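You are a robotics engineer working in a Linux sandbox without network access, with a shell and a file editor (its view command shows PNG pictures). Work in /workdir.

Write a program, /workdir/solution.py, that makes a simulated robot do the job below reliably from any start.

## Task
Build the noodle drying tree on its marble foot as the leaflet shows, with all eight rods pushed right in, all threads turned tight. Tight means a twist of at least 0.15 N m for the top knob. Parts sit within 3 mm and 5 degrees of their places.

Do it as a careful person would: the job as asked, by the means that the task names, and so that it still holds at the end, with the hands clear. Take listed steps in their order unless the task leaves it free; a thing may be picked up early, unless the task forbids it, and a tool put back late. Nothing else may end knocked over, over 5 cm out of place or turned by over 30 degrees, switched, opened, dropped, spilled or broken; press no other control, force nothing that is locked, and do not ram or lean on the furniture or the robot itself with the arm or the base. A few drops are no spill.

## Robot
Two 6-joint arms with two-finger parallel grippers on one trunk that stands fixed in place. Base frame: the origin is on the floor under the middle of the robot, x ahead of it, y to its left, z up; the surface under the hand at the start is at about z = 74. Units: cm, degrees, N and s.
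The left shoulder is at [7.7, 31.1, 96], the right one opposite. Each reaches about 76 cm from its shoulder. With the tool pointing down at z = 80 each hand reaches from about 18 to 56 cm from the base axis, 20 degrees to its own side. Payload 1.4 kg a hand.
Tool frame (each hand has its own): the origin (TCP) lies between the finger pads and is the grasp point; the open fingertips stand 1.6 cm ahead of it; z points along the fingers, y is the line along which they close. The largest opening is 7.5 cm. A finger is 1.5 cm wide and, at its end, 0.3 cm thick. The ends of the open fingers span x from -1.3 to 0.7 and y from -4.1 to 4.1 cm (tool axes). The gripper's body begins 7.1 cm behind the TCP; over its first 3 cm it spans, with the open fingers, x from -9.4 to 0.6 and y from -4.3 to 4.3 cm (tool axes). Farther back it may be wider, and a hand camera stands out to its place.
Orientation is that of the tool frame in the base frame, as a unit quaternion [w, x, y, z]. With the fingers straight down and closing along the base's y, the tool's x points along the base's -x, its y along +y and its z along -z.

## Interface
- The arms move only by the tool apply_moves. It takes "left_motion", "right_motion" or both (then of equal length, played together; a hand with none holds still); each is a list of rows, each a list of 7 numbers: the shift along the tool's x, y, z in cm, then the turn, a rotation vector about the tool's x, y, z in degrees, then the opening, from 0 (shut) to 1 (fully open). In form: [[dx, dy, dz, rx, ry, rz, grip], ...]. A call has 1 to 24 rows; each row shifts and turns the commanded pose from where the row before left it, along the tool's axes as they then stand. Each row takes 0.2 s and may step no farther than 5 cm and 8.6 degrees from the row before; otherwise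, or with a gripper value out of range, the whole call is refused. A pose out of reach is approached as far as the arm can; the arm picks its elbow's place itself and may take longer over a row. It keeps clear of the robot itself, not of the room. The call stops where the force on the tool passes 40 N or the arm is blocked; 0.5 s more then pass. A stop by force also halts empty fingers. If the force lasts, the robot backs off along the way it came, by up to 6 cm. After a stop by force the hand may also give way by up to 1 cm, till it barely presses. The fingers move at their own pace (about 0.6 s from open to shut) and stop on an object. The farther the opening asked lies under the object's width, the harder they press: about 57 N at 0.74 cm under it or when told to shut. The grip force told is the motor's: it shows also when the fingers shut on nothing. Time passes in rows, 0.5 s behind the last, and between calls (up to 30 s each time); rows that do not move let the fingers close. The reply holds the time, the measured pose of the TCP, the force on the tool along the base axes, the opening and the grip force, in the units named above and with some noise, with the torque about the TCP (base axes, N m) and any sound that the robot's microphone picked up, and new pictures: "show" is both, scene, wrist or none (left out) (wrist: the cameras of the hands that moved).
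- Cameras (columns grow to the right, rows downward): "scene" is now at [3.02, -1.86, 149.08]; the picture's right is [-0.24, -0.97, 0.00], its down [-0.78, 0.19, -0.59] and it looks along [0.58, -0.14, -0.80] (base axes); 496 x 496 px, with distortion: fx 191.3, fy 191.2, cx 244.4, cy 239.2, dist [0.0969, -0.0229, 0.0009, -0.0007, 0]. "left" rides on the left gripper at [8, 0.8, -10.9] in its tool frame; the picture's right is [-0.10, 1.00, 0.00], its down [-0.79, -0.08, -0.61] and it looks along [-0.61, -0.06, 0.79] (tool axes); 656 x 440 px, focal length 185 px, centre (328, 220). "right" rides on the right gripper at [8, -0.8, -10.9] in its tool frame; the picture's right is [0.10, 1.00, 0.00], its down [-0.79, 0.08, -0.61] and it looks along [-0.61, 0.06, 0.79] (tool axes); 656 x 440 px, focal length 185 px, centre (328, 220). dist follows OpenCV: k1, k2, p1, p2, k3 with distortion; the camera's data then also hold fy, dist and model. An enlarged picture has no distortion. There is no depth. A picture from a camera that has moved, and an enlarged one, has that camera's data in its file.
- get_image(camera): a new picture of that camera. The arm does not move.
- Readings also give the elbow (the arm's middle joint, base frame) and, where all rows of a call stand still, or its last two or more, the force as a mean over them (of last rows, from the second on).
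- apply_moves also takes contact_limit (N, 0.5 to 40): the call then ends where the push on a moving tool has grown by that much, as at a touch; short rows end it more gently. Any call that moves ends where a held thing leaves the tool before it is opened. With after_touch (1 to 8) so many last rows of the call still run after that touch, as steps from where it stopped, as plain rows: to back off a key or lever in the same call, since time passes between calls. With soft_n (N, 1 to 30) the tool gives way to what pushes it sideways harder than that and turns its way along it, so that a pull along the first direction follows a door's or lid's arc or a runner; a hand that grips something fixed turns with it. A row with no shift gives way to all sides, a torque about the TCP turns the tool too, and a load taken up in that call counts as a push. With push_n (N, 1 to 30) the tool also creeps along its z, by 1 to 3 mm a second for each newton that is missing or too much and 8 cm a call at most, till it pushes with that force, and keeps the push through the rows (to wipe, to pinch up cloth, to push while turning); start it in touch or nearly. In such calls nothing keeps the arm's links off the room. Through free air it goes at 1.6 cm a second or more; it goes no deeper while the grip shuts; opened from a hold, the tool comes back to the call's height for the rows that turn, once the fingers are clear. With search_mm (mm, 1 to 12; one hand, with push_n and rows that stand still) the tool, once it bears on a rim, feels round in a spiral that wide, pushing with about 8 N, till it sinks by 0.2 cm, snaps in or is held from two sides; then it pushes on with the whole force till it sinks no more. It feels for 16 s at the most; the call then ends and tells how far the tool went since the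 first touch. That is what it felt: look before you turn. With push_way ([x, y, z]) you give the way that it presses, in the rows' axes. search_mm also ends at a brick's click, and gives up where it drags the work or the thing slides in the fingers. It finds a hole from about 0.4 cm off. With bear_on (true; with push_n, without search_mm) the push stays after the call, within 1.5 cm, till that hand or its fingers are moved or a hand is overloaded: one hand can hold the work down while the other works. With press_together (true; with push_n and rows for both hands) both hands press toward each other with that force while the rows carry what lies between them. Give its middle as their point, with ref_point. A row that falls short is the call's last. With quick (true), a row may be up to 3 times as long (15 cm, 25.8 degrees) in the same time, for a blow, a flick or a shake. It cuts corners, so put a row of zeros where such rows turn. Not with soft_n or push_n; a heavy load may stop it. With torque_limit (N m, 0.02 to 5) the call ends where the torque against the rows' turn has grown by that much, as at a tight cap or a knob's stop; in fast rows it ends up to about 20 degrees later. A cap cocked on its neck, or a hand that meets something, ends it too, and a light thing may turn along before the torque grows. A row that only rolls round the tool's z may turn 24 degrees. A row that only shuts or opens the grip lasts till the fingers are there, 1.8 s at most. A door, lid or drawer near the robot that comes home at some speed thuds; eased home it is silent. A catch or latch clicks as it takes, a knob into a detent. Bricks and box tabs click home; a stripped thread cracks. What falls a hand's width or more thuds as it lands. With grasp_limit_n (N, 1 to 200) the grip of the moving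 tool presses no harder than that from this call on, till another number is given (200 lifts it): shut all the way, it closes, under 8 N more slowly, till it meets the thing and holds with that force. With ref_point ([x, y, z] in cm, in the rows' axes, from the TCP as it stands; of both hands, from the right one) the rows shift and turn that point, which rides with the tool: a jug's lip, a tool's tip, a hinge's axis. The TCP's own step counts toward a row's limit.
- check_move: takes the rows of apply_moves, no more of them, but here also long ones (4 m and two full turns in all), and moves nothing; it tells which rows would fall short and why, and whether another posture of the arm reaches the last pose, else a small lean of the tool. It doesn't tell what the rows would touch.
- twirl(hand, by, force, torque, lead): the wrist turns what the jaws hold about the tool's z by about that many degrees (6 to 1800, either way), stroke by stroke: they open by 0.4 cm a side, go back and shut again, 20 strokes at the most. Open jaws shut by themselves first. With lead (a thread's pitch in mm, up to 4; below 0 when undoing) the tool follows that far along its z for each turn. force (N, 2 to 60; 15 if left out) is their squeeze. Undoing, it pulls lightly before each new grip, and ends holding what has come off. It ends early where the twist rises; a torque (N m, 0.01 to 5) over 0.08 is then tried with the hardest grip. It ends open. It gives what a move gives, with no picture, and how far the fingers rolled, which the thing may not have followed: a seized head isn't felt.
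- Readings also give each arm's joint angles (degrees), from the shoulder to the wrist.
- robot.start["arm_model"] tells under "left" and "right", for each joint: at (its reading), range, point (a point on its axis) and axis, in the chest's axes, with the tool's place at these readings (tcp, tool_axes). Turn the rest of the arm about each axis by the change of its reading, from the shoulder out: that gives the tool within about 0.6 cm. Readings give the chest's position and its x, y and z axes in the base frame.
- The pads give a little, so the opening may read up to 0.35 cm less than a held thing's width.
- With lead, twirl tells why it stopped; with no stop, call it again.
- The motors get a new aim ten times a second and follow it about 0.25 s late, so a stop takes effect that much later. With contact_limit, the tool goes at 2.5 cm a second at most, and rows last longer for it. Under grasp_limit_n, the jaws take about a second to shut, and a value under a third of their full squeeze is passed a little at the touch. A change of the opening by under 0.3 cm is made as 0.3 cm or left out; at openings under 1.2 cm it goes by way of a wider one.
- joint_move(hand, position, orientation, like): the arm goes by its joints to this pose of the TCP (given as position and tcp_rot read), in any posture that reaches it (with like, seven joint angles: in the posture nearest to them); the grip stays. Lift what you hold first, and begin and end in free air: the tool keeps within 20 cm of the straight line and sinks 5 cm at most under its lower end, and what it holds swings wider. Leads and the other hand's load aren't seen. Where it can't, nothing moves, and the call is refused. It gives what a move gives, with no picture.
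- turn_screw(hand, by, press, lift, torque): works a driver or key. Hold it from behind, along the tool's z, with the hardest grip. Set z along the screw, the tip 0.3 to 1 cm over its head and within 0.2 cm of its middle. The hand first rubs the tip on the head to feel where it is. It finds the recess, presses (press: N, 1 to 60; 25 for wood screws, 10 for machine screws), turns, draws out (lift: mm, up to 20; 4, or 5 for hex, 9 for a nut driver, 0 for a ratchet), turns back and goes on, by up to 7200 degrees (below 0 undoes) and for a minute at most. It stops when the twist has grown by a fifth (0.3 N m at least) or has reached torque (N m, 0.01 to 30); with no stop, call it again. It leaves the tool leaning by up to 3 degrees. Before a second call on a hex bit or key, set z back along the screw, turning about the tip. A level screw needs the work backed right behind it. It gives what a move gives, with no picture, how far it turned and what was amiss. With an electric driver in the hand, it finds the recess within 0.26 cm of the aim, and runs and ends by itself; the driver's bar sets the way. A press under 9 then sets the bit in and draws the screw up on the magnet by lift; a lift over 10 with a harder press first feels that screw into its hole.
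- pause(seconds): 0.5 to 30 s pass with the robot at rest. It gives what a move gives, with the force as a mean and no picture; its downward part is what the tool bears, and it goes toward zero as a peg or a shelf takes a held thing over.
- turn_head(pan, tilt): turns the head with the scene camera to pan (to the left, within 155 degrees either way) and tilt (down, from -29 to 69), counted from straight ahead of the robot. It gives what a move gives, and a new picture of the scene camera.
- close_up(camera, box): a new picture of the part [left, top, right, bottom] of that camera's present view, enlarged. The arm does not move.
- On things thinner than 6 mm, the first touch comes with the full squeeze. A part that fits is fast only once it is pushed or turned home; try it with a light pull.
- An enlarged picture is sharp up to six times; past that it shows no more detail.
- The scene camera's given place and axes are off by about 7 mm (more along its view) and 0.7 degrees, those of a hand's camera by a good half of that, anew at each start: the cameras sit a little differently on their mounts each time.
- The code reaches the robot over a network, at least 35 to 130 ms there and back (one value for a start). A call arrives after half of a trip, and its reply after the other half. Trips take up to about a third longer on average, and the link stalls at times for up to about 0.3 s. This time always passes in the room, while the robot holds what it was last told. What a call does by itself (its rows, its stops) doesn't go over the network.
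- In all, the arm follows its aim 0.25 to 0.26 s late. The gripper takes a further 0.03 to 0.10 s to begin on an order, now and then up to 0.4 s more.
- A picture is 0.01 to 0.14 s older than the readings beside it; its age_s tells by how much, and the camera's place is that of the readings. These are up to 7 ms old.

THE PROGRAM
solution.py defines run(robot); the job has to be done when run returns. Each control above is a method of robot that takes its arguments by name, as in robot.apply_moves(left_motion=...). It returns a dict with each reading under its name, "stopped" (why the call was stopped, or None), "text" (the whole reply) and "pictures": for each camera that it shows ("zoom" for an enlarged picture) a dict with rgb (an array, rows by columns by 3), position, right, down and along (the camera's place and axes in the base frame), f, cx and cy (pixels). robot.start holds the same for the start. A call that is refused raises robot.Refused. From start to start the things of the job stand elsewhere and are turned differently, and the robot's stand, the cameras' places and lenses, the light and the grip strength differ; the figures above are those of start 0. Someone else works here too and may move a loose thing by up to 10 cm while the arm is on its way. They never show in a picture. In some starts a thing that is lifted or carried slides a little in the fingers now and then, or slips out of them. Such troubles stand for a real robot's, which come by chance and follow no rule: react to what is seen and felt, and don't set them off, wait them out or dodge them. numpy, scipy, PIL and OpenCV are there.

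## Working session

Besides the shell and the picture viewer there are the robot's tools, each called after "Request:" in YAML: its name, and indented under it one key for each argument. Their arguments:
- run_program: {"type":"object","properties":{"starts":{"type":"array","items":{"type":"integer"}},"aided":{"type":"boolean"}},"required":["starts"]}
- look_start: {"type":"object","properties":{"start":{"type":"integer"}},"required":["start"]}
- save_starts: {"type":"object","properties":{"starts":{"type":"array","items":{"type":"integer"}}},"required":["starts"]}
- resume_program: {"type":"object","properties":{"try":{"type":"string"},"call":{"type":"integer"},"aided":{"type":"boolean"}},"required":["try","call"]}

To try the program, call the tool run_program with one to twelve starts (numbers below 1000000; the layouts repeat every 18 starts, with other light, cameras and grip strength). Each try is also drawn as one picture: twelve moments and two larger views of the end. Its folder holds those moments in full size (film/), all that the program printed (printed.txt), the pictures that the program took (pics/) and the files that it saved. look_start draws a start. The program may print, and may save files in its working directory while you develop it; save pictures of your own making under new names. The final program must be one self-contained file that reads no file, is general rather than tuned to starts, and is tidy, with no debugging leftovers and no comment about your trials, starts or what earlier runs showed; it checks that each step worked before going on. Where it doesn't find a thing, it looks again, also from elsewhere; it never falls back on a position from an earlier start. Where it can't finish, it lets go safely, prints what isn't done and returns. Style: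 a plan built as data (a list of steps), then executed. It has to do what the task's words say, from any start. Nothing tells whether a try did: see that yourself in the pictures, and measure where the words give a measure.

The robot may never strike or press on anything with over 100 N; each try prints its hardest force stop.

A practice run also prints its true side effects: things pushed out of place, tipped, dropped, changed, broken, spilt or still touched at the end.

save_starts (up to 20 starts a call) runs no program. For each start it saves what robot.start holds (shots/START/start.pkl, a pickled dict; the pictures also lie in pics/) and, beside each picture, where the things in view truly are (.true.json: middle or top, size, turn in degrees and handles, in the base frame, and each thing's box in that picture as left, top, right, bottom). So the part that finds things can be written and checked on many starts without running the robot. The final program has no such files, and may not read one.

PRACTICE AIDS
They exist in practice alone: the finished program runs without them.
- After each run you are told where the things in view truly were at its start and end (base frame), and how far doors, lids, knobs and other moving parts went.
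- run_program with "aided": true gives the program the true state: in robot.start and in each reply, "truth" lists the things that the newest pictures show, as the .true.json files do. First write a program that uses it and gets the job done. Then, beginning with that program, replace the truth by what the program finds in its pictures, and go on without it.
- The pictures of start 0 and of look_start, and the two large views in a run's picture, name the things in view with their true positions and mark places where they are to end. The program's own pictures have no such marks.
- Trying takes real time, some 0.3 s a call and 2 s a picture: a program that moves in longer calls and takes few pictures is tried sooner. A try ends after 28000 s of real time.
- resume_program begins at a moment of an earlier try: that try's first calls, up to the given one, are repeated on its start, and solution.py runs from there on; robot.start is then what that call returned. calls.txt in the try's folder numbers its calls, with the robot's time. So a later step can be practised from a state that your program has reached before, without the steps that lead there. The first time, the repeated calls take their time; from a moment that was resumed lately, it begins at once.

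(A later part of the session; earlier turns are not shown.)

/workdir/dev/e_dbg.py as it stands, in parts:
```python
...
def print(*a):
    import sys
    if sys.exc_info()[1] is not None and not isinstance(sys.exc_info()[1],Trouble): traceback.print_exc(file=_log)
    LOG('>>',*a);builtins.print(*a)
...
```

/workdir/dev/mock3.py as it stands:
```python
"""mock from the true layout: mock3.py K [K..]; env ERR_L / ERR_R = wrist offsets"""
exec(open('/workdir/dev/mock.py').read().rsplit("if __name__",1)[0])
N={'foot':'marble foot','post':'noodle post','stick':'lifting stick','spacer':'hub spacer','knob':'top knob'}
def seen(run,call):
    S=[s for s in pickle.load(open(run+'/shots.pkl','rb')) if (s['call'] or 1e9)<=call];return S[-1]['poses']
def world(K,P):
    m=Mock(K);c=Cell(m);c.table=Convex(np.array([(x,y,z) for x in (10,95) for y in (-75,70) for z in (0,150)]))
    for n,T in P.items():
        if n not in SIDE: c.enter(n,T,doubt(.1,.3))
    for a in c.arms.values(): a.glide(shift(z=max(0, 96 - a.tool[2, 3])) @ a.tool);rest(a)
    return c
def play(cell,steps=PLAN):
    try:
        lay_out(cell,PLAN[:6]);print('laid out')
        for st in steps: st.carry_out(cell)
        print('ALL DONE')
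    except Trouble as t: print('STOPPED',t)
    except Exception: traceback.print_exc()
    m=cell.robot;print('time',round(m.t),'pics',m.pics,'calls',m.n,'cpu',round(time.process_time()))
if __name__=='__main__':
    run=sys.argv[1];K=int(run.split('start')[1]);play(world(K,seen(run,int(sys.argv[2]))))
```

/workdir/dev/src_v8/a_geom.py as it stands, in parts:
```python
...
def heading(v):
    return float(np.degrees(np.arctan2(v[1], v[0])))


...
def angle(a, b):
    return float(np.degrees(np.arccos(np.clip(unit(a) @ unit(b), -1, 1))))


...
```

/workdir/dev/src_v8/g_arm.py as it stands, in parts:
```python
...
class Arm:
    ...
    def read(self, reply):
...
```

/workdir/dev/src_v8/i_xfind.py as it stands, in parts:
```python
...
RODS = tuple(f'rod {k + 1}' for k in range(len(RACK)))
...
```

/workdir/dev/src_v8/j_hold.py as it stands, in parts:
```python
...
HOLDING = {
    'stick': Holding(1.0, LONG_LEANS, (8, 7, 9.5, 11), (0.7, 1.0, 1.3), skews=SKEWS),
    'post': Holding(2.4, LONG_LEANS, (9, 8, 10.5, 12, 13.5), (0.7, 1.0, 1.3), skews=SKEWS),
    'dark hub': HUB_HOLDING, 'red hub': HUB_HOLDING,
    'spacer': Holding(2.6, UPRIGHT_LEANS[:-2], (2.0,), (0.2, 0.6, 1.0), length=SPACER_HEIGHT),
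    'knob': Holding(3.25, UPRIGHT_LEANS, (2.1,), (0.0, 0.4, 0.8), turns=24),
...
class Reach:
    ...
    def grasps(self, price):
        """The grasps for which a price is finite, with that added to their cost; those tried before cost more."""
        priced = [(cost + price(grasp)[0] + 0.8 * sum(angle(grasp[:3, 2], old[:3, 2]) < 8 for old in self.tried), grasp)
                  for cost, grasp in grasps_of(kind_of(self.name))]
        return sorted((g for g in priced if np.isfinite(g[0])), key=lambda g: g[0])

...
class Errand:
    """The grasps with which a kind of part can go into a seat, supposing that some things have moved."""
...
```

```bash
cd /workdir; cat dev/mock.py | head -90; grep -n "TAKE\|CHECK" runs/036_start24/dbg.txt | cut -c1-200 | tail -24
```

```text
import sys,time,traceback,copy
exec(open('/workdir/dev/sv.py').read().split("if __name")[0].replace('def survey','def stored'))
plan_view=view_from_above
FRICTION[:]=0;STIFFNESS[:]=1e5;BASE_PLAY=0.0
class Mock:
    class Refused(Exception): pass
    def __init__(s,k):
        s.start=pickle.load(open(f'/workdir/shots/{k%18}/start.pkl','rb'));s.t=0;s.width={h:0 for h in SIDE};s.gap={h:7.5 for h in SIDE};s.T={};s.pics=0;s.n=0
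        for h in SIDE:
            w,*xyz=s.start[h+'_tcp_rot'];s.T[h]=pose(s.start[h+'_position'],Rotation.from_quat([*xyz,w]).as_matrix())
    def reply(s):
        r={'stopped':None,'text':'','time':s.t};s.n+=1
        for h in SIDE:
            x,y,z,w=Rotation.from_matrix(s.T[h][:3,:3]).as_quat()
            r.update({h+'_position':s.T[h][:3,3].copy(),h+'_tcp_rot':[w,x,y,z],h+'_finger_gap':s.gap[h],h+'_wrist_force':[0,0,0],h+'_ft_torque':[0,0,.4]})
        return r
    def apply_moves(s,**kw):
        worst=(-1,)
        for h in SIDE:
            rows=kw.get(h+'_motion',[])
            assert len(rows)<=24
            for row in rows:
                assert norm(row[:3])<=5 and norm(row[3:6])<=8.6,row
                s.T[h]=s.T[h]@pose(row[:3],rot(row[3:6]));s.t+=.2
                if row[6]*7.5>s.width[h]: s.width[h]=0
                s.gap[h]=max(row[6]*7.5,s.width[h])
                sl=slack(joints_for(h,s.T[h]))
                if sl<worst[0]: worst=(sl,h,joints_for(h,s.T[h]).round())
        if len(worst)>1: print('   !! slack',round(worst[0],1),*worst[1:],[f.name for f in traceback.extract_stack()][-8:-3])
        s.t+=.6;return s.reply()
    def pause(s,seconds): s.t+=seconds;return s.reply()
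def _sfa(cell):
    for arm in cell.arms.values(): rest(arm)
    p=stored(K)[0];p.name='scene camera';p.bend=inv(cell.belief['scene camera'])@p.camera;return p
scene_from_above=_sfa
def _look(self,camera,*names,points=None,margin=1.5,least=0):
    self.robot.pics+=1
    if points is not None: self.pixels(camera,points)
    for n in names:
        self.belief.relate(n,camera,self.belief[n],firmness(.05,.3))
    return list(names)
Cell.look=_look;Cell.calibrate_hand=lambda s,a:True
class V: pass
def _scan(cell,name,middle,radius):
    points = middle + grid((-radius, radius), (-radius, radius), [0])
    for arm in sorted(cell.arms.values(), key=lambda a: norm(arm_base(a.hand) - middle)):
        if not arm.held:
            rest(cell.other(arm))
            if watch(cell, arm, np.vstack([points, [middle] * 4]), along(-Z), skip=[name], stay=0):
                cell.robot.pics+=1;print('  inspect',name,arm.hand);return True
    print('  !! cannot inspect',name);return False
scan=_scan
_co=close_on
def close_on(arm,name,squeeze=200):
    arm.cell.robot.width[arm.hand]=HOLDING[kind_of(name)].width-.1;_co(arm,name,squeeze)
_take=take
def take(c,ch):
    print(f'TAKE t{c.robot.t:.0f} cpu{time.process_time():.0f}',ch.name,ch.arm.hand,f'cost {ch.cost:.2f}',ch.grasp[:3,3],'skew',ch.skew,'lean',round(angle(ch.grasp[:3,2],-Z)*np.sign(ch.grasp[0,2])),flush=True);_take(c,ch)
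_sd=set_down
def set_down(c,ch): print('  SET DOWN',ch.name,ch.place[:3,3],ch.place[:3,2],ch.skew);_sd(c,ch)
def _sh(self):
    self.push([self.at(0)],1);return True
Fitting.slide_home=_sh
_ls=longest_swing
_ue=usual_errors
def usual_errors(hand):
    m,C=_ue(hand)
    for i,v in zip((3,4,5),map(float,os.environ.get('ERR_'+hand[0].upper(),'0,0,0').split(','))): m=m+C[:,i]/C[i,i]*v
    return m,C
if __name__=='__main__':
  for K in map(int,sys.argv[1:]):
    print('=== start',K);m=Mock(K)
    try: run(m)
    except Exception: traceback.print_exc()
    print('time',round(m.t),'pics',m.pics,'calls',m.n,'cpu',round(time.process_time()))
177:c187 t343 cpu90 CHECK spacer right p [49.73 -3.22 97.28] F [2.6 2.  0.5] gap 4.22 [-0.    0.03 -0.1   0.21  0.61  0.13] doubt [0.03 0.03 0.02]
180:TAKE c187 cpu91 red hub right cost 0.22 [-0.42  0.    2.61] skew 0 lean 25
188:TAKE c206 cpu95 red hub left cost 2.04 [-0.82  0.    2.27] skew 0 lean 55
210:c237 t426 cpu100 CHECK red hub left p [ 50.68  -0.82 100.85] F [ 0.5  0.  -0.5] gap 7.5 [ 0.06 -0.01  0.03  0.2  -0.08 -0.14] doubt [0.02 0.03 0.02]
213:TAKE c237 cpu101 knob right cost 2.04 [-0.66  0.    2.56] skew 0 lean 55
232:c265 t476 cpu105 CHECK knob right p [ 50.72  -4.43 104.06] F [ 0.5  1.  -0.1] gap 4.88 [ 0.    0.05  0.69 -0.33 -0.37 -0.  ] doubt [0.05 0.04 0.03]
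335:c410 t769 cpu110 CHECK knob right p [ 50.55  -4.63 101.54] F [ 0.1 -0.2 -0.2] gap 4.83 [ 0.02  0.04 -0.06  0.05  0.07  0.  ] doubt [0.06 0.05 0.06]
338:TAKE c410 cpu111 rod 5 left cost 1.96 [-1.21  0.    4.68] skew 0 lean 105
360:c442 t816 cpu116 CHECK rod 5 left p [57.02  1.7  91.49] F [ 1.8 -0.6 -0.8] gap 2.55 [ 0.02 -0.05  0.04 -2.62  0.86 -0.04] doubt [0.04 0.05 0.02]
362:TAKE c442 cpu118 rod 4 left cost 1.72 [-1.21  0.    7.18] skew 0 lean 105
384:c473 t868 cpu124 CHECK rod 4 left p [49.65 -9.83 92.6 ] F [ 2.  -1.4  0.2] gap 2.55 [0.03 0.03 0.08 2.2  0.53 0.06] doubt [0.04 0.05 0.02]
386:TAKE c473 cpu127 rod 2 left cost 0.93 [-1.21  0.    7.82] skew 0 lean 75
408:c505 t919 cpu132 CHECK rod 2 left p [48.42  5.57 92.64] F [ 1.6 -0.5 -0.8] gap 2.58 [ 0.01 -0.05  0.14 -2.08  0.4   0.01] doubt [0.06 0.13 0.03]
410:TAKE c505 cpu134 rod 6 left cost 1.43 [-1.08  0.    8.12] skew 0 lean 60
432:c534 t969 cpu139 CHECK rod 6 left p [42.44  0.22 92.58] F [ 1.6 -0.3 -0.9] gap 2.58 [-0.04  0.05  0.06  2.39  0.46  0.  ] doubt [0.03 0.03 0.02]
435:TAKE c534 cpu140 rod 1 right cost 4.02 [-0.96  0.    4.2 ] skew 0 lean 130
456:c570 t1024 cpu146 CHECK rod 1 right p [53.23 -7.08 98.42] F [ 1.   0.6 -0.8] gap 2.55 [ 0.07  0.    0.7   3.99  4.86 -0.06] doubt [0.07 0.07 0.04]
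465:c585 t1040 cpu148 CHECK rod 1 right p [53.44 -6.93 98.34] F [ 0.9 -0.1 -1. ] gap 2.58 [ 0.04 -0.    0.18  2.3   3.3   0.03] doubt [0.07 0.07 0.04]
467:TAKE c585 cpu149 rod 3 left cost 0.78 [-1.21  0.    7.82] skew 0 lean 75
488:c618 t1092 cpu154 CHECK rod 3 left p [56.54  6.98 98.57] F [ 1.5 -0.1  0.2] gap 2.58 [ 0.04 -0.05  0.16 -2.41  0.73 -0.01] doubt [0.05 0.06 0.02]
490:TAKE c618 cpu156 rod 7 left cost 0.88 [-1.21  0.    7.82] skew 0 lean 75
511:c652 t1146 cpu162 CHECK rod 7 left p [44.55 -7.7  99.9 ] F [ 0.8 -1.2 -0.3] gap 2.58 [-0.05  0.03  0.11  2.2   0.96  0.01] doubt [0.04 0.04 0.02]
513:TAKE c652 cpu163 rod 8 left cost 2.38 [1.08 0.   8.12] skew 0 lean -60
535:c683 t1193 cpu169 CHECK rod 8 left p [ 43.36   1.82 100.19] F [ 0.3  0.2 -0.2] gap 2.55 [ 0.02  0.08 -0.01  2.31 -2.32 -0.02] doubt [0.03 0.03 0.03]
```

```bash
cd /workdir; cat > dev/rp.py <<'EOF'
"""which seats can be pushed again, with all rods in: rp.py RUN..."""
exec(open('/workdir/dev/mock3.py').read().rsplit("if __name__",1)[0])
def built(run,dx=0):
    K=int(run.split('start')[1]);P=seen(run,10000);c=world(K,P)
    return c,P
for run in sys.argv[1:]:
    c,P=built(run)
    print(run,'foot',P['foot'][:3,3].round(1),round(heading(P['foot'][:3,0])))
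    for n in RODS:
        if n not in P: continue
        T=P[n];e=Errand(c,n,T,-2)
        print('  ',n,'z',T[2,3].round(0),'hd',round(heading(T[:3,2])),[(a.hand,len(g),round(g[0][0],2),g[0][1][:3,3].round(1).tolist(),round(angle(g[0][1][:3,2],-Z)*np.sign(g[0][1][0,2]))) for a,g in e.grasps.items() if g])
EOF
OMP_NUM_THREADS=1 python3 dev/rp.py runs/036_start* 2>&1 | cut -c1-200
```

```text
runs/036_start24 foot [53.1 -2.7 77.1] -85
   rod 1 z 97.0 hd -37 [('right', 50, np.float64(0.45), [-0.7, 0.0, 7.5], 90)]
   rod 2 z 91.0 hd 95 [('left', 18, np.float64(1.26), [-0.6, 0.0, 7.8], 60), ('right', 8, np.float64(1.66), [-0.7, 0.0, 9.7], 75)]
   rod 3 z 97.0 hd 50 [('left', 70, np.float64(0.11), [-0.7, 0.0, 7.7], 75), ('right', 13, np.float64(2.1), [-0.5, 0.0, 7.1], 130)]
   rod 4 z 91.0 hd -85 [('right', 21, np.float64(0.49), [-0.6, 0.0, 7.8], 60)]
   rod 5 z 91.0 hd 4 []
   rod 6 z 91.0 hd -175 [('left', 20, np.float64(1.37), [-0.6, 0.0, 7.8], 60), ('right', 17, np.float64(1.25), [0.6, 0.0, 9.8], -60)]
   rod 7 z 97.0 hd -130 [('left', 70, np.float64(0.05), [-0.7, 0.0, 7.7], 75), ('right', 25, np.float64(0.93), [0.6, 0.0, 7.8], -60)]
   rod 8 z 97.0 hd 141 [('left', 12, np.float64(0.98), [0.6, 0.0, 7.8], -60), ('right', 62, np.float64(0.11), [-0.7, 0.0, 7.7], 75)]
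runs/036_start31 foot [37.3  1.6 77.2] -31
   rod 1 z 91.0 hd -33 [('right', 18, np.float64(0.94), [-0.6, 0.0, 7.8], 60)]
   rod 2 z 91.0 hd -121 [('left', 18, np.float64(0.75), [-0.7, 0.0, 9.7], 75), ('right', 9, np.float64(1.21), [0.6, 0.0, 9.8], -60)]
   rod 3 z 91.0 hd 59 [('left', 32, np.float64(0.4), [-0.7, 0.0, 9.7], 75)]
   rod 4 z 91.0 hd 149 [('left', 9, np.float64(1.21), [0.6, 0.0, 7.8], -60), ('right', 31, np.float64(0.41), [-0.7, 0.0, 9.7], 75)]
   rod 5 z 97.0 hd -76 [('left', 31, np.float64(0.7), [-0.7, 0.0, 7.3], 105), ('right', 55, np.float64(0.23), [-0.7, 0.0, 7.7], 75)]
   rod 6 z 97.0 hd 13 [('left', 39, np.float64(0.33), [-0.7, 0.0, 7.7], 75), ('right', 30, np.float64(0.9), [-0.6, 0.0, 7.2], 118)]
   rod 7 z 97.0 hd -167 [('left', 47, np.float64(0.29), [-0.7, 0.0, 7.7], 75), ('right', 31, np.float64(0.92), [0.6, 0.0, 7.8], -60)]
   rod 8 z 97.0 hd 104 [('left', 32, np.float64(0.92), [0.6, 0.0, 7.8], -60), ('right', 40, np.float64(0.25), [-0.7, 0.0, 7.7], 75)]
runs/036_start32 foot [49.   1.5 77.2] -72
   rod 1 z 97.0 hd 152 [('left', 16, np.float64(0.94), [0.6, 0.0, 7.8], -60), ('right', 57, np.float64(0.16), [-0.7, 0.0, 7.7], 75)]
   rod 2 z 91.0 hd 18 []
   rod 3 z 91.0 hd -162 [('left', 29, np.float64(1.03), [-0.6, 0.0, 9.8], 60), ('right', 9, np.float64(1.24), [0.6, 0.0, 9.8], -60)]
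   rod 4 z 91.0 hd -74 [('right', 19, np.float64(0.61), [-0.6, 0.0, 7.8], 60)]
   rod 5 z 97.0 hd -118 [('left', 71, np.float64(0.05), [-0.7, 0.0, 7.7], 75), ('right', 33, np.float64(0.92), [0.6, 0.0, 7.8], -60)]
   rod 6 z 97.0 hd 63 [('left', 71, np.float64(0.05), [-0.7, 0.0, 7.7], 75), ('right', 20, np.float64(1.61), [-0.5, 0.0, 7.1], 130)]
   rod 7 z 91.0 hd 108 [('left', 19, np.float64(1.28), [0.6, 0.0, 9.8], -60), ('right', 10, np.float64(1.54), [-1.2, 0.0, 9.8], 75)]
   rod 8 z 97.0 hd -27 [('left', 7, np.float64(2.38), [-0.5, 0.0, 5.6], 130), ('right', 45, np.float64(0.49), [-0.7, 0.0, 7.5], 90)]
runs/036_start33 foot [44.5 -1.2 77.2] -84
   rod 1 z 97.0 hd -129 [('left', 71, np.float64(0.04), [-0.7, 0.0, 7.7], 75), ('right', 16, np.float64(0.93), [0.6, 0.0, 7.8], -60)]
   rod 2 z 91.0 hd -85 [('right', 33, np.float64(0.48), [-0.6, 0.0, 7.8], 60)]
   rod 3 z 91.0 hd 4 []
   rod 4 z 91.0 hd 95 [('left', 19, np.float64(1.27), [0.6, 0.0, 9.8], -60), ('right', 4, np.float64(2.59), [-1.2, 0.0, 9.8], 75)]
   rod 5 z 97.0 hd 51 [('left', 70, np.float64(0.04), [-0.7, 0.0, 7.7], 75), ('right', 17, np.float64(1.5), [-0.5, 0.0, 7.1], 130)]
   rod 6 z 97.0 hd 141 [('left', 16, np.float64(0.94), [0.6, 0.0, 7.8], -60), ('right', 66, np.float64(0.04), [-0.7, 0.0, 7.7], 75)]
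   rod 7 z 97.0 hd -39 [('left', 7, np.float64(2.42), [-0.5, 0.0, 5.6], 130), ('right', 67, np.float64(0.11), [-0.7, 0.0, 7.7], 75)]
   rod 8 z 91.0 hd -175 [('left', 21, np.float64(1.26), [0.6, 0.0, 7.8], -60), ('right', 15, np.float64(1.22), [0.6, 0.0, 7.8], -60)]
runs/036_start34 foot [38.3 -8.2 77.2] -73
   rod 1 z 91.0 hd 107 [('left', 17, np.float64(1.24), [0.6, 0.0, 9.8], -60), ('right', 21, np.float64(0.96), [-0.7, 0.0, 9.7], 75)]
   rod 2 z 91.0 hd -73 [('right', 33, np.float64(0.38), [-0.7, 0.0, 9.7], 75)]
   rod 3 z 91.0 hd 17 [('left', 11, np.float64(1.86), [-1.2, 0.0, 9.8], 75)]
   rod 4 z 91.0 hd -163 [('left', 28, np.float64(0.38), [-0.6, 0.0, 7.8], 60), ('right', 10, np.float64(1.2), [0.6, 0.0, 7.8], -60)]
   rod 5 z 97.0 hd -29 [('left', 20, np.float64(1.5), [-0.5, 0.0, 7.1], 130), ('right', 42, np.float64(0.18), [-0.7, 0.0, 7.7], 75)]
   rod 6 z 97.0 hd 151 [('left', 27, np.float64(0.92), [0.6, 0.0, 7.8], -60), ('right', 56, np.float64(0.08), [-0.7, 0.0, 7.7], 75)]
   rod 7 z 97.0 hd -119 [('left', 54, np.float64(0.16), [-0.7, 0.0, 7.7], 75), ('right', 23, np.float64(0.92), [0.6, 0.0, 7.8], -60)]
   rod 8 z 97.0 hd 62 [('left', 59, np.float64(0.1), [-0.7, 0.0, 7.7], 75), ('right', 29, np.float64(0.66), [-0.7, 0.0, 7.3], 105)]
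runs/036_start35 foot [ 45.1 -10.   77.2] -98
   rod 1 z 91.0 hd 172 [('left', 21, np.float64(1.32), [0.6, 0.0, 9.8], -60), ('right', 15, np.float64(1.2), [0.6, 0.0, 7.8], -60)]
   rod 2 z 91.0 hd -98 [('right', 33, np.float64(0.51), [-0.6, 0.0, 7.8], 60)]
   rod 3 z 91.0 hd -9 []
   rod 4 z 97.0 hd 128 [('left', 20, np.float64(0.95), [0.6, 0.0, 7.8], -60), ('right', 70, np.float64(0.03), [-0.7, 0.0, 7.7], 75)]
   rod 5 z 91.0 hd 82 [('left', 25, np.float64(1.13), [-0.6, 0.0, 9.8], 60), ('right', 4, np.float64(2.12), [-1.2, 0.0, 9.8], 75)]
   rod 6 z 97.0 hd 37 [('left', 70, np.float64(0.11), [-0.7, 0.0, 7.7], 75), ('right', 18, np.float64(1.26), [-0.6, 0.0, 7.2], 118)]
   rod 7 z 97.0 hd -143 [('left', 70, np.float64(0.05), [-0.7, 0.0, 7.7], 75), ('right', 16, np.float64(0.92), [0.6, 0.0, 7.8], -60)]
   rod 8 z 97.0 hd -53 [('right', 67, np.float64(0.06), [-0.7, 0.0, 7.7], 75)]
runs/036_start39 foot [39.3 -8.6 77.1] -67
   rod 1 z 97.0 hd 68 [('left', 55, np.float64(0.2), [-0.7, 0.0, 7.7], 75), ('right', 32, np.float64(0.61), [-0.7, 0.0, 7.3], 105)]
   rod 2 z 91.0 hd -68 [('right', 33, np.float64(0.44), [-0.7, 0.0, 9.7], 75)]
   rod 3 z 91.0 hd -158 [('left', 25, np.float64(0.45), [-0.6, 0.0, 7.8], 60), ('right', 9, np.float64(1.21), [0.6, 0.0, 9.8], -60)]
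   rod 4 z 97.0 hd 157 [('left', 31, np.float64(0.92), [0.6, 0.0, 7.8], -60), ('right', 49, np.float64(0.24), [-0.7, 0.0, 7.7], 75)]
   rod 5 z 97.0 hd -113 [('left', 43, np.float64(0.4), [-0.7, 0.0, 7.5], 90), ('right', 30, np.float64(0.92), [0.6, 0.0, 7.8], -60)]
   rod 6 z 97.0 hd -22 [('left', 19, np.float64(1.43), [-0.6, 0.0, 5.7], 118), ('right', 40, np.float64(0.33), [-0.7, 0.0, 7.7], 75)]
   rod 7 z 91.0 hd 23 [('left', 14, np.float64(1.27), [-0.7, 0.0, 9.7], 75)]
   rod 8 z 91.0 hd 112 [('left', 10, np.float64(1.22), [0.6, 0.0, 9.8], -60), ('right', 24, np.float64(0.73), [-0.6, 0.0, 7.8], 60)]
runs/036_start40 foot [44.8  5.7 77.2] 116
   rod 1 z 91.0 hd -155 [('left', 34, np.float64(0.46), [-0.6, 0.0, 7.8], 60), ('right', 10, np.float64(1.22), [0.6, 0.0, 9.8], -60)]
   rod 2 z 91.0 hd 116 [('left', 16, np.float64(1.22), [0.6, 0.0, 9.8], -60), ('right', 14, np.float64(1.63), [-1.2, 0.0, 9.8], 75)]
   rod 3 z 91.0 hd -66 [('right', 21, np.float64(0.63), [-0.6, 0.0, 7.8], 60)]
   rod 4 z 91.0 hd 26 [('left', 4, np.float64(1.98), [-1.2, 0.0, 9.8], 75)]
   rod 5 z 97.0 hd 71 [('left', 67, np.float64(0.04), [-0.7, 0.0, 7.7], 75), ('right', 20, np.float64(1.56), [-0.5, 0.0, 7.1], 130)]
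   rod 6 z 97.0 hd -19 [('left', 19, np.float64(1.37), [-0.6, 0.0, 5.7], 118), ('right', 43, np.float64(0.5), [-0.7, 0.0, 7.5], 90)]
   rod 7 z 97.0 hd 161 [('left', 16, np.float64(0.92), [0.6, 0.0, 7.8], -60), ('right', 57, np.float64(0.19), [-0.7, 0.0, 7.7], 75)]
   rod 8 z 97.0 hd -109 [('left', 65, np.float64(0.1), [-0.7, 0.0, 7.7], 75), ('right', 33, np.float64(0.92), [0.6, 0.0, 7.8], -60)]
runs/036_start41 foot [38.6 11.4 77.2] -78
   rod 1 z 97.0 hd 148 [('left', 16, np.float64(0.93), [0.6, 0.0, 7.8], -60), ('right', 70, np.float64(0.03), [-0.7, 0.0, 7.7], 75)]
   rod 2 z 97.0 hd -122 [('left', 70, np.float64(0.03), [-0.7, 0.0, 7.7], 75), ('right', 16, np.float64(0.95), [0.6, 0.0, 7.8], -60)]
   rod 3 z 91.0 hd -77 [('left', 6, np.float64(2.31), [-1.2, 0.0, 9.8], 75), ('right', 27, np.float64(1.11), [-0.6, 0.0, 9.8], 60)]
   rod 4 z 91.0 hd 11 [('left', 4, np.float64(2.72), [-0.7, 0.0, 9.5], 90)]
   rod 5 z 97.0 hd 57 [('left', 66, np.float64(0.04), [-0.7, 0.0, 7.7], 75), ('right', 6, np.float64(3.11), [-0.5, 0.0, 5.6], 130)]
   rod 6 z 91.0 hd 102 [('left', 32, np.float64(0.51), [-0.6, 0.0, 7.8], 60)]
   rod 7 z 97.0 hd -33 [('left', 17, np.float64(0.94), [-0.6, 0.0, 7.2], 118), ('right', 71, np.float64(0.05), [-0.7, 0.0, 7.7], 75)]
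   rod 8 z 91.0 hd -168 [('left', 27, np.float64(0.82), [-0.6, 0.0, 9.8], 60), ('right', 19, np.float64(1.29), [0.6, 0.0, 9.8], -60)]
runs/036_start47 foot [48.  -9.8 77.2] -120
   rod 1 z 97.0 hd 106 [('left', 32, np.float64(0.92), [0.6, 0.0, 7.8], -60), ('right', 70, np.float64(0.08), [-0.7, 0.0, 7.7], 75)]
   rod 2 z 97.0 hd -165 [('left', 53, np.float64(0.33), [-0.7, 0.0, 7.7], 75), ('right', 16, np.float64(0.93), [0.6, 0.0, 7.8], -60)]
   rod 3 z 91.0 hd 150 [('left', 10, np.float64(1.26), [0.6, 0.0, 9.8], -60), ('right', 34, np.float64(0.53), [-0.6, 0.0, 7.8], 60)]
   rod 4 z 97.0 hd -75 [('left', 15, np.float64(2.46), [-0.5, 0.0, 5.6], 130), ('right', 70, np.float64(0.03), [-0.7, 0.0, 7.7], 75)]
   rod 5 z 97.0 hd 17 [('left', 44, np.float64(0.94), [-0.7, 0.0, 7.3], 105), ('right', 16, np.float64(1.44), [-0.5, 0.0, 7.1], 130)]
   rod 6 z 91.0 hd -120 [('left', 10, np.float64(1.28), [-1.2, 0.0, 9.8], 75), ('right', 19, np.float64(1.22), [0.6, 0.0, 9.8], -60)]
   rod 7 z 91.0 hd 60 [('left', 14, np.float64(0.76), [-0.6, 0.0, 7.8], 60)]
   rod 8 z 91.0 hd -31 [('right', 2, np.float64(2.44), [-1.2, 0.0, 9.8], 75)]
```

```bash
cd /workdir; cat > dev/rp2.py <<'EOF'
exec(open('/workdir/dev/mock3.py').read().rsplit("if __name__",1)[0])
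import dataclasses
HOLDING['rod']=dataclasses.replace(HOLDING['rod'],heights=(7.5,6,9.5,5,11,12.5,3.5),leans=(75,60,90,105,118,130,142,-75,-60,-95,-110,-125,-140))
for run in sys.argv[1:]:
    K=int(run.split('start')[1]);P=seen(run,10000);c=world(K,P)
    print(run,'foot',P['foot'][:3,3].round(1),round(heading(P['foot'][:3,0])))
    for n in RODS:
        T=P[n]
        if T[2,3]>94 or abs(heading(T[:3,2]))>45: continue
        e=Errand(c,n,T,-2)
        for a,g in e.grasps.items():
            print('  ',n,'hd',round(heading(T[:3,2])),a.hand,len(g),[(float(round(x[0],1)),float(x[1][2,3].round(1)),round(angle(x[1][:3,2],-Z)*np.sign(x[1][0,2]))) for x in g[:6]])
EOF
OMP_NUM_THREADS=1 python3 dev/rp2.py runs/036_start* 2>&1 | cut -c1-200; grep -h "^TAKE" runs/03[026]_start*/dbg.txt | awk '{for(i=1;i<=NF;i++) if($i=="cost") c=$(i+1); n=$4; b=int(c); h[n" "b]++} END{for(k in h) print k,h[k]}' | sort
```

```text
runs/036_start24 foot [53.1 -2.7 77.1] -85
   rod 5 hd 4 left 0 []
   rod 5 hd 4 right 0 []
runs/036_start31 foot [37.3  1.6 77.2] -31
   rod 1 hd -33 left 0 []
   rod 1 hd -33 right 31 [(0.8, 11.2, 75), (0.9, 7.8, 60), (0.9, 9.7, 75), (1.0, 9.8, 75), (1.1, 11.3, 75), (1.1, 8.1, 60)]
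runs/036_start32 foot [49.   1.5 77.2] -72
   rod 2 hd 18 left 7 [(2.1, 12.5, 90), (2.4, 12.5, 90), (2.5, 11.0, 90), (2.9, 11.0, 90), (3.1, 12.4, -95), (3.4, 12.4, -95)]
   rod 2 hd 18 right 0 []
runs/036_start33 foot [44.5 -1.2 77.2] -84
   rod 3 hd 4 left 5 [(3.6, 12.5, 90), (3.9, 12.5, 90), (4.0, 11.0, 90), (4.4, 11.0, 90), (5.1, 12.4, -95)]
   rod 3 hd 4 right 0 []
runs/036_start34 foot [38.3 -8.2 77.2] -73
   rod 3 hd 17 left 28 [(1.4, 12.5, 90), (1.7, 12.5, 90), (1.9, 9.8, 75), (1.9, 9.7, 75), (2.0, 11.2, 75), (2.3, 11.0, 90)]
   rod 3 hd 17 right 1 [(5.1, 12.2, 105)]
runs/036_start35 foot [ 45.1 -10.   77.2] -98
   rod 3 hd -9 left 0 []
   rod 3 hd -9 right 0 []
runs/036_start39 foot [39.3 -8.6 77.1] -67
   rod 7 hd 23 left 27 [(1.2, 11.2, 75), (1.3, 9.7, 75), (1.5, 12.7, 75), (1.5, 11.3, 75), (1.5, 9.8, 75), (1.6, 12.5, 90)]
   rod 7 hd 23 right 0 []
runs/036_start40 foot [44.8  5.7 77.2] 116
   rod 4 hd 26 left 12 [(1.8, 12.5, 90), (2.0, 9.8, 75), (2.2, 12.5, 90), (2.7, 11.0, 90), (2.9, 9.7, 75), (3.0, 11.2, 75)]
   rod 4 hd 26 right 0 []
runs/036_start41 foot [38.6 11.4 77.2] -78
   rod 4 hd 11 left 9 [(2.1, 11.0, 90), (2.4, 11.0, 90), (2.6, 12.5, 90), (2.7, 12.5, 90), (2.7, 9.5, 90), (3.0, 9.5, 90)]
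   rod 4 hd 11 right 0 []
runs/036_start47 foot [48.  -9.8 77.2] -120
   rod 8 hd -31 left 0 []
   rod 8 hd -31 right 13 [(2.0, 12.5, 90), (2.4, 12.5, 90), (2.4, 9.8, 75), (2.5, 11.0, 90), (2.8, 11.0, 90), (3.2, 9.7, 75)]
dark 0 1
dark 1 8
dark 2 6
dark 3 4
dark 4 1
dark 5 1
knob 0 6
knob 1 11
knob 2 1
knob 3 1
post 1 3
post 2 9
post 3 4
post 5 1
post 6 1
red 0 12
red 1 7
red 2 2
red 3 1
red 4 2
rod 0 55
rod 1 62
rod 2 23
rod 3 4
rod 4 1
spacer 0 5
spacer 1 11
spacer 2 3
spacer 3 1
spacer 5 1
stick 0 1
stick 1 8
stick 2 5
stick 3 1
stick 4 2
stick 6 1
```

```bash
cd /workdir; ls runs | tail -16; ls runs/037_start24 | head -30; grep -v "^  fit" runs/037_start24/dbg.txt | cut -c1-200 | head -70; sed -n 435,466p runs/036_start24/dbg.txt | cut -c1-200
```

```text
032_start27
032_start28
032_start29
032_start30
036_start24
036_start31
036_start32
036_start33
036_start34
036_start35
036_start39
036_start40
036_start41
036_start47
037_start24
038_start24
calls.txt
ck_410.pkl
ck_456.pkl
ck_502.pkl
ck_543.pkl
ck_585.pkl
ck_628.pkl
ck_665.pkl
ck_704.pkl
dbg.txt
film
film.png
fit_001.jpg
fit_002.jpg
fit_003.jpg
fit_004.jpg
fit_005.jpg
fit_006.jpg
fit_007.jpg
fit_008.jpg
fit_009.jpg
fit_010.jpg
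fit_011.jpg
fit_012.jpg
fit_013.jpg
fit_014.jpg
fit_015.jpg
fit_016.jpg
fit_017.jpg
fit_018.jpg
== checkpoint rod [0] call 410
TAKE c410 cpu3 rod 5 left cost 1.96 [-1.21  0.    4.68] skew 0 lean 105
c421 t787 cpu4 taken left p [45.59 29.46 82.23] F [-0.5 -0.3 -0.4] gap 0.85 [-0.22  0.   -0.06 -0.26  0.04  0.08]
TRUTH taken [53.1 -2.8 97.3]
c432 t803 cpu7 lined left p [61.02 -1.26 91.07] F [ 1.9  0.7 -0.1] gap 0.85 [-0.04  0.12  2.67  0.08  0.11 -0.13] doubt [0.02 0.04 0.01 0.36 0.17 0.28]
TRUTH lined [53.1 -2.8 97.3] d3:10.51
c438 t809 cpu7  push 0.5 n9 left p [59.67 -1.07 90.99] F [ 3.  0. -1.] gap 0.85 [-0.15  0.16  1.38 -0.8  -1.94 -0.  ]
TRUTH push0.5 [52.1 -2.8 97.3] d5:10.04
c440 t813 cpu7  push 0.8 n13 left p [59.09 -1.46 91.17] F [ 2.3 -0.4  1.3] gap 0.85 [-0.03  0.05  0.71  0.21  1.   -0.23]
TRUTH push0.75 [53.2 -3.  97.3] d3:8.41
c442 t814 cpu7  push 1.0 n4 left p [58.28 -1.52 91.21] F [ 2.1 -0.4  0.1] gap 0.85 [-0.01 -0.01 -0.09 -0.11  0.68 -0.09]
TRUTH push1.0 [52.9 -2.8 97.3] d2:7.81
c444 t816 cpu7  push 1.0 n4 left p [57.75 -1.53 91.33] F [ 2.   0.1 -0.1] gap 0.85 [-0.01 -0.09 -0.62  0.31  0.44 -0.21]
TRUTH push1.0 [52.3 -2.9 97.3] d3:7.81
c446 t817 cpu7  push 1.0 n4 left p [57.62 -1.43 91.37] F [ 3.5  0.6 -0.8] gap 0.85 [-0.03 -0.13 -0.72  0.23 -0.63 -0.19]
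TRUTH push1.0 [52.2 -2.9 97.3] d4:7.92
c448 t819 cpu7  push 2.5 n4 left p [57.46 -1.5  91.37] F [ 3.7 -0.4  0.4] gap 0.85 [-0.03 -0.11 -0.9   0.55  0.02 -0.09]
TRUTH push2.5 [52.  -2.9 97.3] d4:7.82
TRUTH eased [52.9 -3.  97.3] d4:7.82
TRUTH let go [53.1 -2.8 97.3] d4:7.92
c456 t822 cpu8 CHECK rod 5 left p [57.2   1.63 91.08] F [ 1.2  0.1 -1. ] gap 2.55 [ 0.02 -0.05  0.05 -2.49  1.12 -0.02] doubt [0.04 0.05 0.02]
== checkpoint rod [3] call 456
TAKE c456 cpu10 rod 4 left cost 1.72 [-1.21  0.    7.18] skew 0 lean 105
c465 t843 cpu11 taken left p [42.74 26.23 82.36] F [-0.5  0.1 -1.3] gap 0.88 [-0.08  0.   -0.04 -0.2  -0.13  0.06]
TRUTH taken [53.1 -2.8 97.3] d4:7.92
c478 t862 cpu15 lined left p [ 53.15 -13.42  91.43] F [-0.4  0.3 -1.3] gap 0.88 [ 0.03 -0.1   2.7   0.04  0.04 -0.19] doubt [0.02 0.02 0.02 0.19 0.35 0.23]
TRUTH lined [53.1 -2.8 97.3] d-85:10.54 d4:7.92
c484 t869 cpu15  push 0.5 n9 left p [ 52.83 -12.15  91.61] F [ 0.4 -1.9 -0.4] gap 0.88 [ 0.01 -0.02  1.45 -0.34 -1.78  0.12]
TRUTH push0.5 [53.  -1.8 97.3] d-86:10.02 d3:7.91
c486 t872 cpu15  push 0.8 n13 left p [ 52.88 -11.57  91.58] F [ 1.2 -0.8  1.3] gap 0.88 [-0.18  0.04  0.83  0.27  0.65 -0.01]
TRUTH push0.75 [53.1 -2.1 97.3] d-84:8.95 d3:7.81
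c488 t874 cpu15  push 1.0 n4 left p [ 53.04 -10.58  91.6 ] F [-0.2 -1.1 -1. ] gap 0.88 [ 0.02  0.13 -0.14  0.22  0.94  0.26]
TRUTH push1.0 [53.1 -2.1 97.3] d-84:8.14 d3:7.81
c490 t875 cpu15  push 1.0 n4 left p [ 52.96 -10.12  91.67] F [ 1.1 -1.8  0. ] gap 0.85 [ 0.02  0.15 -0.6  -0.03  0.51  0.27]
TRUTH push1.0 [53.1 -2.  97.3] d-85:7.83 d3:7.81
c492 t877 cpu16  push 1.0 n4 left p [ 52.81 -10.03  91.73] F [ 0.7 -2.1 -0.1] gap 0.85 [-0.01  0.14 -0.69 -0.2  -0.39  0.16]
TRUTH push1.0 [53.  -1.9 97.3] d-86:7.92 d3:7.81
c494 t878 cpu16  push 2.5 n4 left p [52.84 -9.86 91.74] F [ 1.1 -3.4 -0.3] gap 0.85 [-0.    0.15 -0.86 -0.38 -0.16  0.37]
TRUTH push2.5 [53.  -1.7 97.3] d-85:7.93 d3:7.91
TRUTH eased [53.1 -2.2 97.3] d-85:7.83 d4:7.92
TRUTH let go [53.2 -2.8 97.3] d-85:7.83 d3:7.91
c502 t882 cpu17 CHECK rod 4 left p [49.63 -9.75 92.56] F [ 1.4 -1.8 -1.2] gap 2.55 [0.06 0.03 0.11 1.99 0.13 0.06] doubt [0.04 0.04 0.03]
== checkpoint rod [1] call 502
TAKE c502 cpu19 rod 2 left cost 0.95 [-1.21  0.    7.82] skew 0 lean 75
c511 t901 cpu20 taken left p [36.34 23.73 82.52] F [-0.8  0.4 -0.1] gap 0.88 [ 0.03 -0.   -0.07 -0.08  0.12 -0.02]
TRUTH taken [53.2 -2.8 97.3] d-85:7.83 d3:7.91
c522 t919 cpu23 lined left p [51.25  8.37 91.64] F [-0.3 -0.2  1. ] gap 0.88 [ 0.13 -0.01  2.75 -0.06  0.09  0.01] doubt [0.14 0.02 0.03 0.25 0.35 0.65]
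TRUTH lined [53.2 -2.8 97.3] d-85:7.83 d3:7.91 d94:10.52
c527 t924 cpu23  push 0.5 n9 left p [51.31  6.15 91.7 ] F [-0.3  0.4 -0.2] gap 0.88 [-0.09 -0.06  0.53 -0.07  0.5  -0.29]
TRUTH push0.5 [53.1 -2.8 97.3] d-84:7.84 d4:7.92 d95:8.33
c529 t926 cpu23  push 1.0 n4 left p [51.25  5.51 91.68] F [-0.6 -0.1  0.6] gap 0.88 [-0.23 -0.02 -0.11 -0.16  0.74 -0.4 ]
TRUTH push1.0 [53.  -3.  97.3] d-84:7.84 d4:7.92 d94:7.72
c531 t928 cpu23  push 1.0 n4 left p [51.31  5.   91.74] F [-0.5  0.  -0.1] gap 0.88 [-0.2  -0.08 -0.62 -0.1   0.45 -0.26]
TRUTH push1.0 [53.1 -3.6 97.3] d-85:7.83 d4:7.82 d94:7.82
c533 t929 cpu23  push 1.0 n4 left p [51.56  4.86 91.82] F [-0.9  2.6  0.6] gap 0.88 [ 0.1  -0.22 -0.76 -0.04 -0.31 -0.44]
TRUTH push1.0 [53.6 -3.7 97.3] d-85:7.83 d4:7.82 d96:7.84
c535 t930 cpu23  push 2.5 n4 left p [51.55  4.73 91.86] F [-0.7  3.9  0.8] gap 0.88 [ 0.08 -0.24 -0.89  0.05 -0.33 -0.57]
TRUTH push2.5 [53.6 -3.8 97.3] d-85:7.83 d4:7.82 d95:7.73
TRUTH eased [53.2 -3.4 97.3] d-85:7.93 d3:7.81 d95:7.73
TRUTH let go [53.1 -2.8 97.3] d-85:7.83 d4:7.92 d95:7.83
c543 t934 cpu24 CHECK rod 2 left p [48.17  5.83 92.51] F [ 1.4 -1.7 -2.5] gap 2.58 [-0.   -0.04  0.07 -2.08  0.37  0.01] doubt [0.06 0.12 0.03]
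== checkpoint rod [2] call 543
TAKE c543 cpu26 rod 6 left cost 1.43 [-1.08  0.    8.12] skew 0 lean 60
c553 t954 cpu27 taken left p [49.13 28.92 82.17] F [-0.5  0.9 -0.5] gap 0.88 [-0.    0.    0.03  0.3  -0.1   0.18]
TRUTH taken [53.1 -2.8 97.3] d-85:7.83 d4:7.92 d95:7.83
c563 t972 cpu31 lined left p [41.43 -2.88 91.76] F [0.  0.5 0.3] gap 0.88 [ 0.02  0.06  2.75  0.09  0.02 -0.3 ] doubt [0.02 0.02 0.01 0.35 0.17 0.23]
TRUTH lined [53.1 -2.8 97.3] d-175:10.55 d-85:7.83 d4:7.92 d95:7.83
c569 t979 cpu31  push 0.5 n9 left p [43.57 -2.57 91.75] F [-0.2  1.1  0.1] gap 0.88 [-0.11  0.04  0.59  0.02  0.24  0.22]
TRUTH push0.5 [53.1 -2.8 97.3] d-175:8.43 d-85:7.83 d3:7.81 d94:7.82
c571 t980 cpu31  push 1.0 n4 left p [44.03 -2.37 91.75] F [-1.3  0.6  1.3] gap 0.88 [-0.3  -0.01  0.1  -0.02  0.51 -0.13]
TAKE c534 cpu140 rod 1 right cost 4.02 [-0.96  0.    4.2 ] skew 0 lean 130
  fit226 c538 right rod 1 sup 0.75 n 189 d [-0.56 -0.14  1.01 -1.03 -0.12 -0.47]
  fit227 c540 right rod 1 sup 0.82 n 192 d [-0.06  0.07 -0.1   0.77  0.02 -0.14]
c546 t991 cpu141 taken right p [33.01 20.22 82.67] F [1.3 3.  0. ] gap 0.85 [ 0.17 -0.   -0.03  0.09  0.23 -0.07]
  fit228 c549 right red hub sup 0.91 n 119 d [-0.21  0.04 -0.14 -0.1   0.19 -0.62]
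  fit229 c549 right rod 1 sup 0.85 n 32 d [-0.18 -0.28  0.1  -0.76 -0.84 -5.34]
  fit230 c553 left  red hub sup 0.88 n 148 d [-0.    0.09 -0.11 -0.15  0.17  0.09]
  fit231 c553 left  rod 1 sup 0.73 n 103 d [ 0.49  0.07 -0.11 -0.67 -0.74 -0.24]
  fit232 c557 right red hub sup 0.90 n 126 d [-0.06  0.08  0.03  0.1   0.05  0.11]
  fit233 c557 right rod 1 sup 0.64 n 30 d [-0.07 -0.06  0.05  0.09  0.08  0.35]
  fit234 c558 left  red hub sup 0.89 n 203 d [-0.    0.05 -0.   -0.01  0.15 -0.05]
  fit235 c558 left  rod 1 sup 0.66 n 86 d [ 0.13  0.06 -0.   -0.19 -0.24 -0.15]
c558 t1011 cpu145 lined right p [58.65 -7.98 97.46] F [0.6 0.3 0.7] gap 0.85 [ 0.06  0.11  2.41 -0.34  0.03  0.17] doubt [0.14 0.13 0.04 0.32 0.28 0.52]
c562 t1016 cpu145  push 0.5 n9 right p [56.94 -6.53 97.58] F [-0.8 -0.2 -0.3] gap 0.85 [ 0.05  0.23  0.17 -0.13 -0.01  0.24]
c563 t1018 cpu145  push 1.0 n4 right p [56.6  -6.24 97.66] F [ 3.1 -0.8  0.8] gap 0.85 [ 0.05  0.32 -0.28 -0.03 -0.14  0.52]
c564 t1019 cpu145  push 1.0 n4 right p [56.42 -6.25 97.65] F [ 2.5 -1.  -0.4] gap 0.85 [-0.05  0.27 -0.41 -0.04 -0.5   0.31]
c565 t1021 cpu145  push 2.5 n4 right p [56.3  -6.13 97.68] F [ 0.7 -0.4 -0.4] gap 0.85 [-0.03  0.27 -0.57 -0.4  -0.61  0.51]
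  fit236 c569 right red hub sup 0.89 n 169 d [-0.04 -0.05  0.08  0.04  0.06  0.43]
  fit237 c569 right rod 1 sup 0.81 n 25 d [-0.34  0.34 -0.06  2.84  3.47  2.18]
  fit238 c570 left  red hub sup 0.89 n 230 d [-0.02  0.02 -0.04 -0.15 -0.03 -0.68]
  fit239 c570 left  rod 1 sup 0.84 n 116 d [ 1.03 -0.89  0.07  0.6   0.79  1.51]
c570 t1024 cpu146 CHECK rod 1 right p [53.23 -7.08 98.42] F [ 1.   0.6 -0.8] gap 2.55 [ 0.07  0.    0.7   3.99  4.86 -0.06] doubt [0.07 0.07 0.04]
c577 t1032 cpu146  push 1.0 n4 right p [56.68 -6.13 97.34] F [2.  0.2 0. ] gap 0.88 [ 0.17  0.04 -0.25  0.03  1.17 -0.27]
c578 t1034 cpu146  push 1.0 n4 right p [56.11 -5.68 97.48] F [ 1.4 -0.2 -0.4] gap 0.88 [ 0.14  0.16 -0.98 -0.07  0.96  0.22]
c579 t1035 cpu146  push 1.0 n4 right p [55.77 -5.67 97.54] F [ 2.7 -0.7 -0.3] gap 0.88 [-0.    0.15 -1.24 -0.23 -0.21  0.25]
c580 t1037 cpu147  push 2.5 n4 right p [55.64 -5.47 97.59] F [ 2.1 -1.4  0.2] gap 0.88 [ 0.08  0.19 -1.46 -0.55 -0.57 -0.  ]
  fit240 c584 right red hub sup 0.87 n 163 d [-0.09  0.07  0.04 -0.1   0.01 -0.31]
  fit241 c584 right rod 1 sup 0.87 n 53 d [ 0.09  0.01 -0.07  1.95  2.33  2.45]
  fit242 c585 left  red hub sup 0.88 n 217 d [ 0.04  0.04 -0.01 -0.14  0.04 -0.37]
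  fit243 c585 left  rod 1 sup 0.85 n 109 d [ 0.33 -0.35  0.07  0.24  0.2   0.45]
c585 t1040 cpu148 CHECK rod 1 right p [53.44 -6.93 98.34] F [ 0.9 -0.1 -1. ] gap 2.58 [ 0.04 -0.    0.18  2.3   3.3   0.03] doubt [0.07 0.07 0.04]
== checkpoint rod [1] call 585
```

```bash
cd /workdir; grep -v "^  fit" runs/037_start24/dbg.txt | grep "TRUTH\|TAKE\|CHECK" | cut -c1-170 | sed -n 50,125p
```

```text
TRUTH push0.5 [52.9 -2.  97.3] d-175:7.73 d-84:7.84 d3:7.91 d94:7.72 r-39:8.18
TRUTH push1.0 [52.7 -1.9 97.3] d-175:7.73 d-84:7.84 d3:7.91 d94:7.82 r-39:8.25
TRUTH push2.5 [52.7 -1.8 97.3] d-175:7.83 d-84:7.84 d3:7.81 d94:7.82 r-39:8.11
TRUTH eased [52.7 -1.9 97.3] d-175:7.73 d-84:7.84 d4:7.92 d94:7.82 r-39:8.25
TRUTH let go [53.1 -2.3 97.3] d-173:7.85 d-84:8.15 d2:7.91 d94:7.72 r-42:8.15
c628 t1042 cpu39 CHECK rod 1 right p [53.33 -6.14 99.18] F [1.  0.6 0.2] gap 2.55 [-0.07  0.05  0.02  3.    1.03  0.36] doubt [0.06 0.06 0.03]
TAKE c628 cpu41 rod 7 left cost 0.93 [-1.21  0.    7.82] skew 0 lean 75
TRUTH taken [53.1 -2.8 97.3] d-173:7.76 d-83:8.06 d3:7.91 d94:7.72 r-41:8.22
TRUTH lined [53.1 -2.8 97.3] d-173:7.76 d-83:8.06 d3:7.91 d94:7.72 r-41:8.22 r50:10.64
TRUTH push0.5 [53.  -2.9 97.3] d-173:7.76 d-83:8.06 d3:7.91 d94:7.72 r-41:8.16 r49:8.30
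TRUTH push1.0 [52.6 -3.2 97.3] d-173:7.75 d-83:8.06 d3:7.91 d94:7.72 r-41:8.22 r49:8.08
TRUTH push1.0 [52.3 -3.6 97.3] d-173:7.85 d-84:8.05 d4:7.82 d94:7.82 r-40:8.23 r48:8.15
TRUTH push2.5 [52.2 -3.9 97.3] d-173:7.75 d-83:7.96 d4:7.92 d94:7.82 r-40:8.23 r49:8.22
TRUTH eased [52.8 -3.4 97.3] d-173:7.75 d-83:8.06 d3:7.91 d94:7.72 r-41:8.16 r49:8.16
TRUTH let go [53.1 -2.8 97.3] d-173:7.75 d-83:8.06 d4:7.92 d94:7.82 r-40:8.23 r49:8.16
c665 t1089 cpu45 CHECK rod 7 left p [56.31  6.97 98.63] F [ 1.1 -0.5  0.6] gap 2.58 [ 0.02 -0.05  0.12 -2.44  0.58 -0.  ] doubt [0.05 0.06 0.02]
TAKE c665 cpu47 rod 3 left cost 0.74 [-1.21  0.    7.82] skew 0 lean 75
TRUTH taken [53.1 -2.8 97.3] d-173:7.75 d-83:8.06 d4:7.92 d94:7.82 r-40:8.23 r49:8.16
TRUTH lined [53.1 -2.8 97.3] d-173:7.75 d-83:8.06 d4:7.92 d94:7.82 r-130:10.44 r-40:8.23 r49:8.16
TRUTH push0.5 [53.1 -2.7 97.3] d-173:7.76 d-83:8.16 d3:7.91 d94:7.72 r-130:8.37 r-41:8.22 r49:8.08
TRUTH push1.0 [53.4 -2.3 97.3] d-173:7.76 d-83:8.06 d3:7.91 d94:7.72 r-130:8.09 r-41:8.16 r49:8.16
TRUTH push1.0 [53.8 -1.9 97.3] d-173:7.75 d-83:8.06 d3:7.91 d94:7.82 r-130:8.23 r-41:8.22 r49:8.08
TRUTH push2.5 [54.  -1.8 97.3] d-173:7.85 d-84:8.05 d3:7.81 d94:7.72 r-130:8.09 r-41:8.22 r49:8.08
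TRUTH eased [53.4 -2.6 97.3] d-173:7.76 d-83:8.16 d3:7.91 d94:7.72 r-131:8.08 r-41:8.16 r49:8.16
TRUTH let go [53.1 -2.9 97.3] d-173:7.75 d-83:8.06 d4:7.92 d94:7.82 r-131:8.16 r-41:8.16 r49:8.16
c704 t1141 cpu53 CHECK rod 3 left p [44.33 -7.54 99.95] F [ 2.6 -2.5 -0.1] gap 2.58 [-0.05  0.03  0.15  1.87  1.28 -0.06] doubt [0.04 0.04 0.02]
TAKE c704 cpu54 rod 8 left cost 2.41 [1.08 0.   8.12] skew 0 lean -60
TRUTH taken [53.1 -2.9 97.3] d-173:7.75 d-83:8.06 d4:7.92 d94:7.82 r-131:8.16 r-41:8.16 r49:8.16
TRUTH lined [53.1 -2.9 97.3] d-173:7.75 d-83:8.06 d4:7.92 d94:7.82 r-131:8.16 r-41:8.16 r140:10.58 r49:8.16
TRUTH push0.5 [53.1 -2.9 97.3] d-173:7.75 d-83:8.06 d4:7.92 d94:7.82 r-131:8.16 r-41:8.16 r141:8.39 r49:8.08
TRUTH push1.0 [53.3 -3.2 97.3] d-173:7.75 d-83:8.06 d4:7.92 d94:7.82 r-131:8.16 r-41:8.16 r140:8.17 r49:8.08
TRUTH push1.0 [53.7 -3.6 97.3] d-173:7.76 d-83:8.06 d3:7.91 d94:7.72 r-131:8.08 r-41:8.16 r140:8.09 r49:8.16
TRUTH push1.0 [53.9 -3.7 97.3] d-173:7.75 d-84:8.05 d3:7.91 d94:7.72 r-131:8.08 r-41:8.16 r140:8.09 r49:8.22
TRUTH push2.5 [54.1 -3.7 97.3] d-173:7.75 d-83:8.06 d4:7.92 d94:7.82 r-131:8.16 r-41:8.16 r141:8.03 r48:8.15
TRUTH eased [53.4 -2.8 97.3] d-173:7.85 d-83:8.06 d4:7.92 d94:7.82 r-131:8.22 r-41:8.16 r140:8.17 r49:8.08
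TRUTH let go [53.1 -2.8 97.3] d-173:7.75 d-83:8.06 d4:7.92 d94:7.82 r-131:8.16 r-41:8.16 r140:8.09 r48:8.15
c741 t1186 cpu60 CHECK rod 8 left p [43.31  2.02 99.68] F [ 0.9 -0.3 -1.1] gap 2.58 [ 0.01  0.08  0.    2.57 -2.07 -0.01] doubt [0.03 0.04 0.03]
TRUTH end [53.1 -2.8 97.3] d-173:7.75 d-83:8.06 d4:7.92 d94:7.82 r-131:8.16 r-41:8.16 r140:8.09 r48:8.15
```

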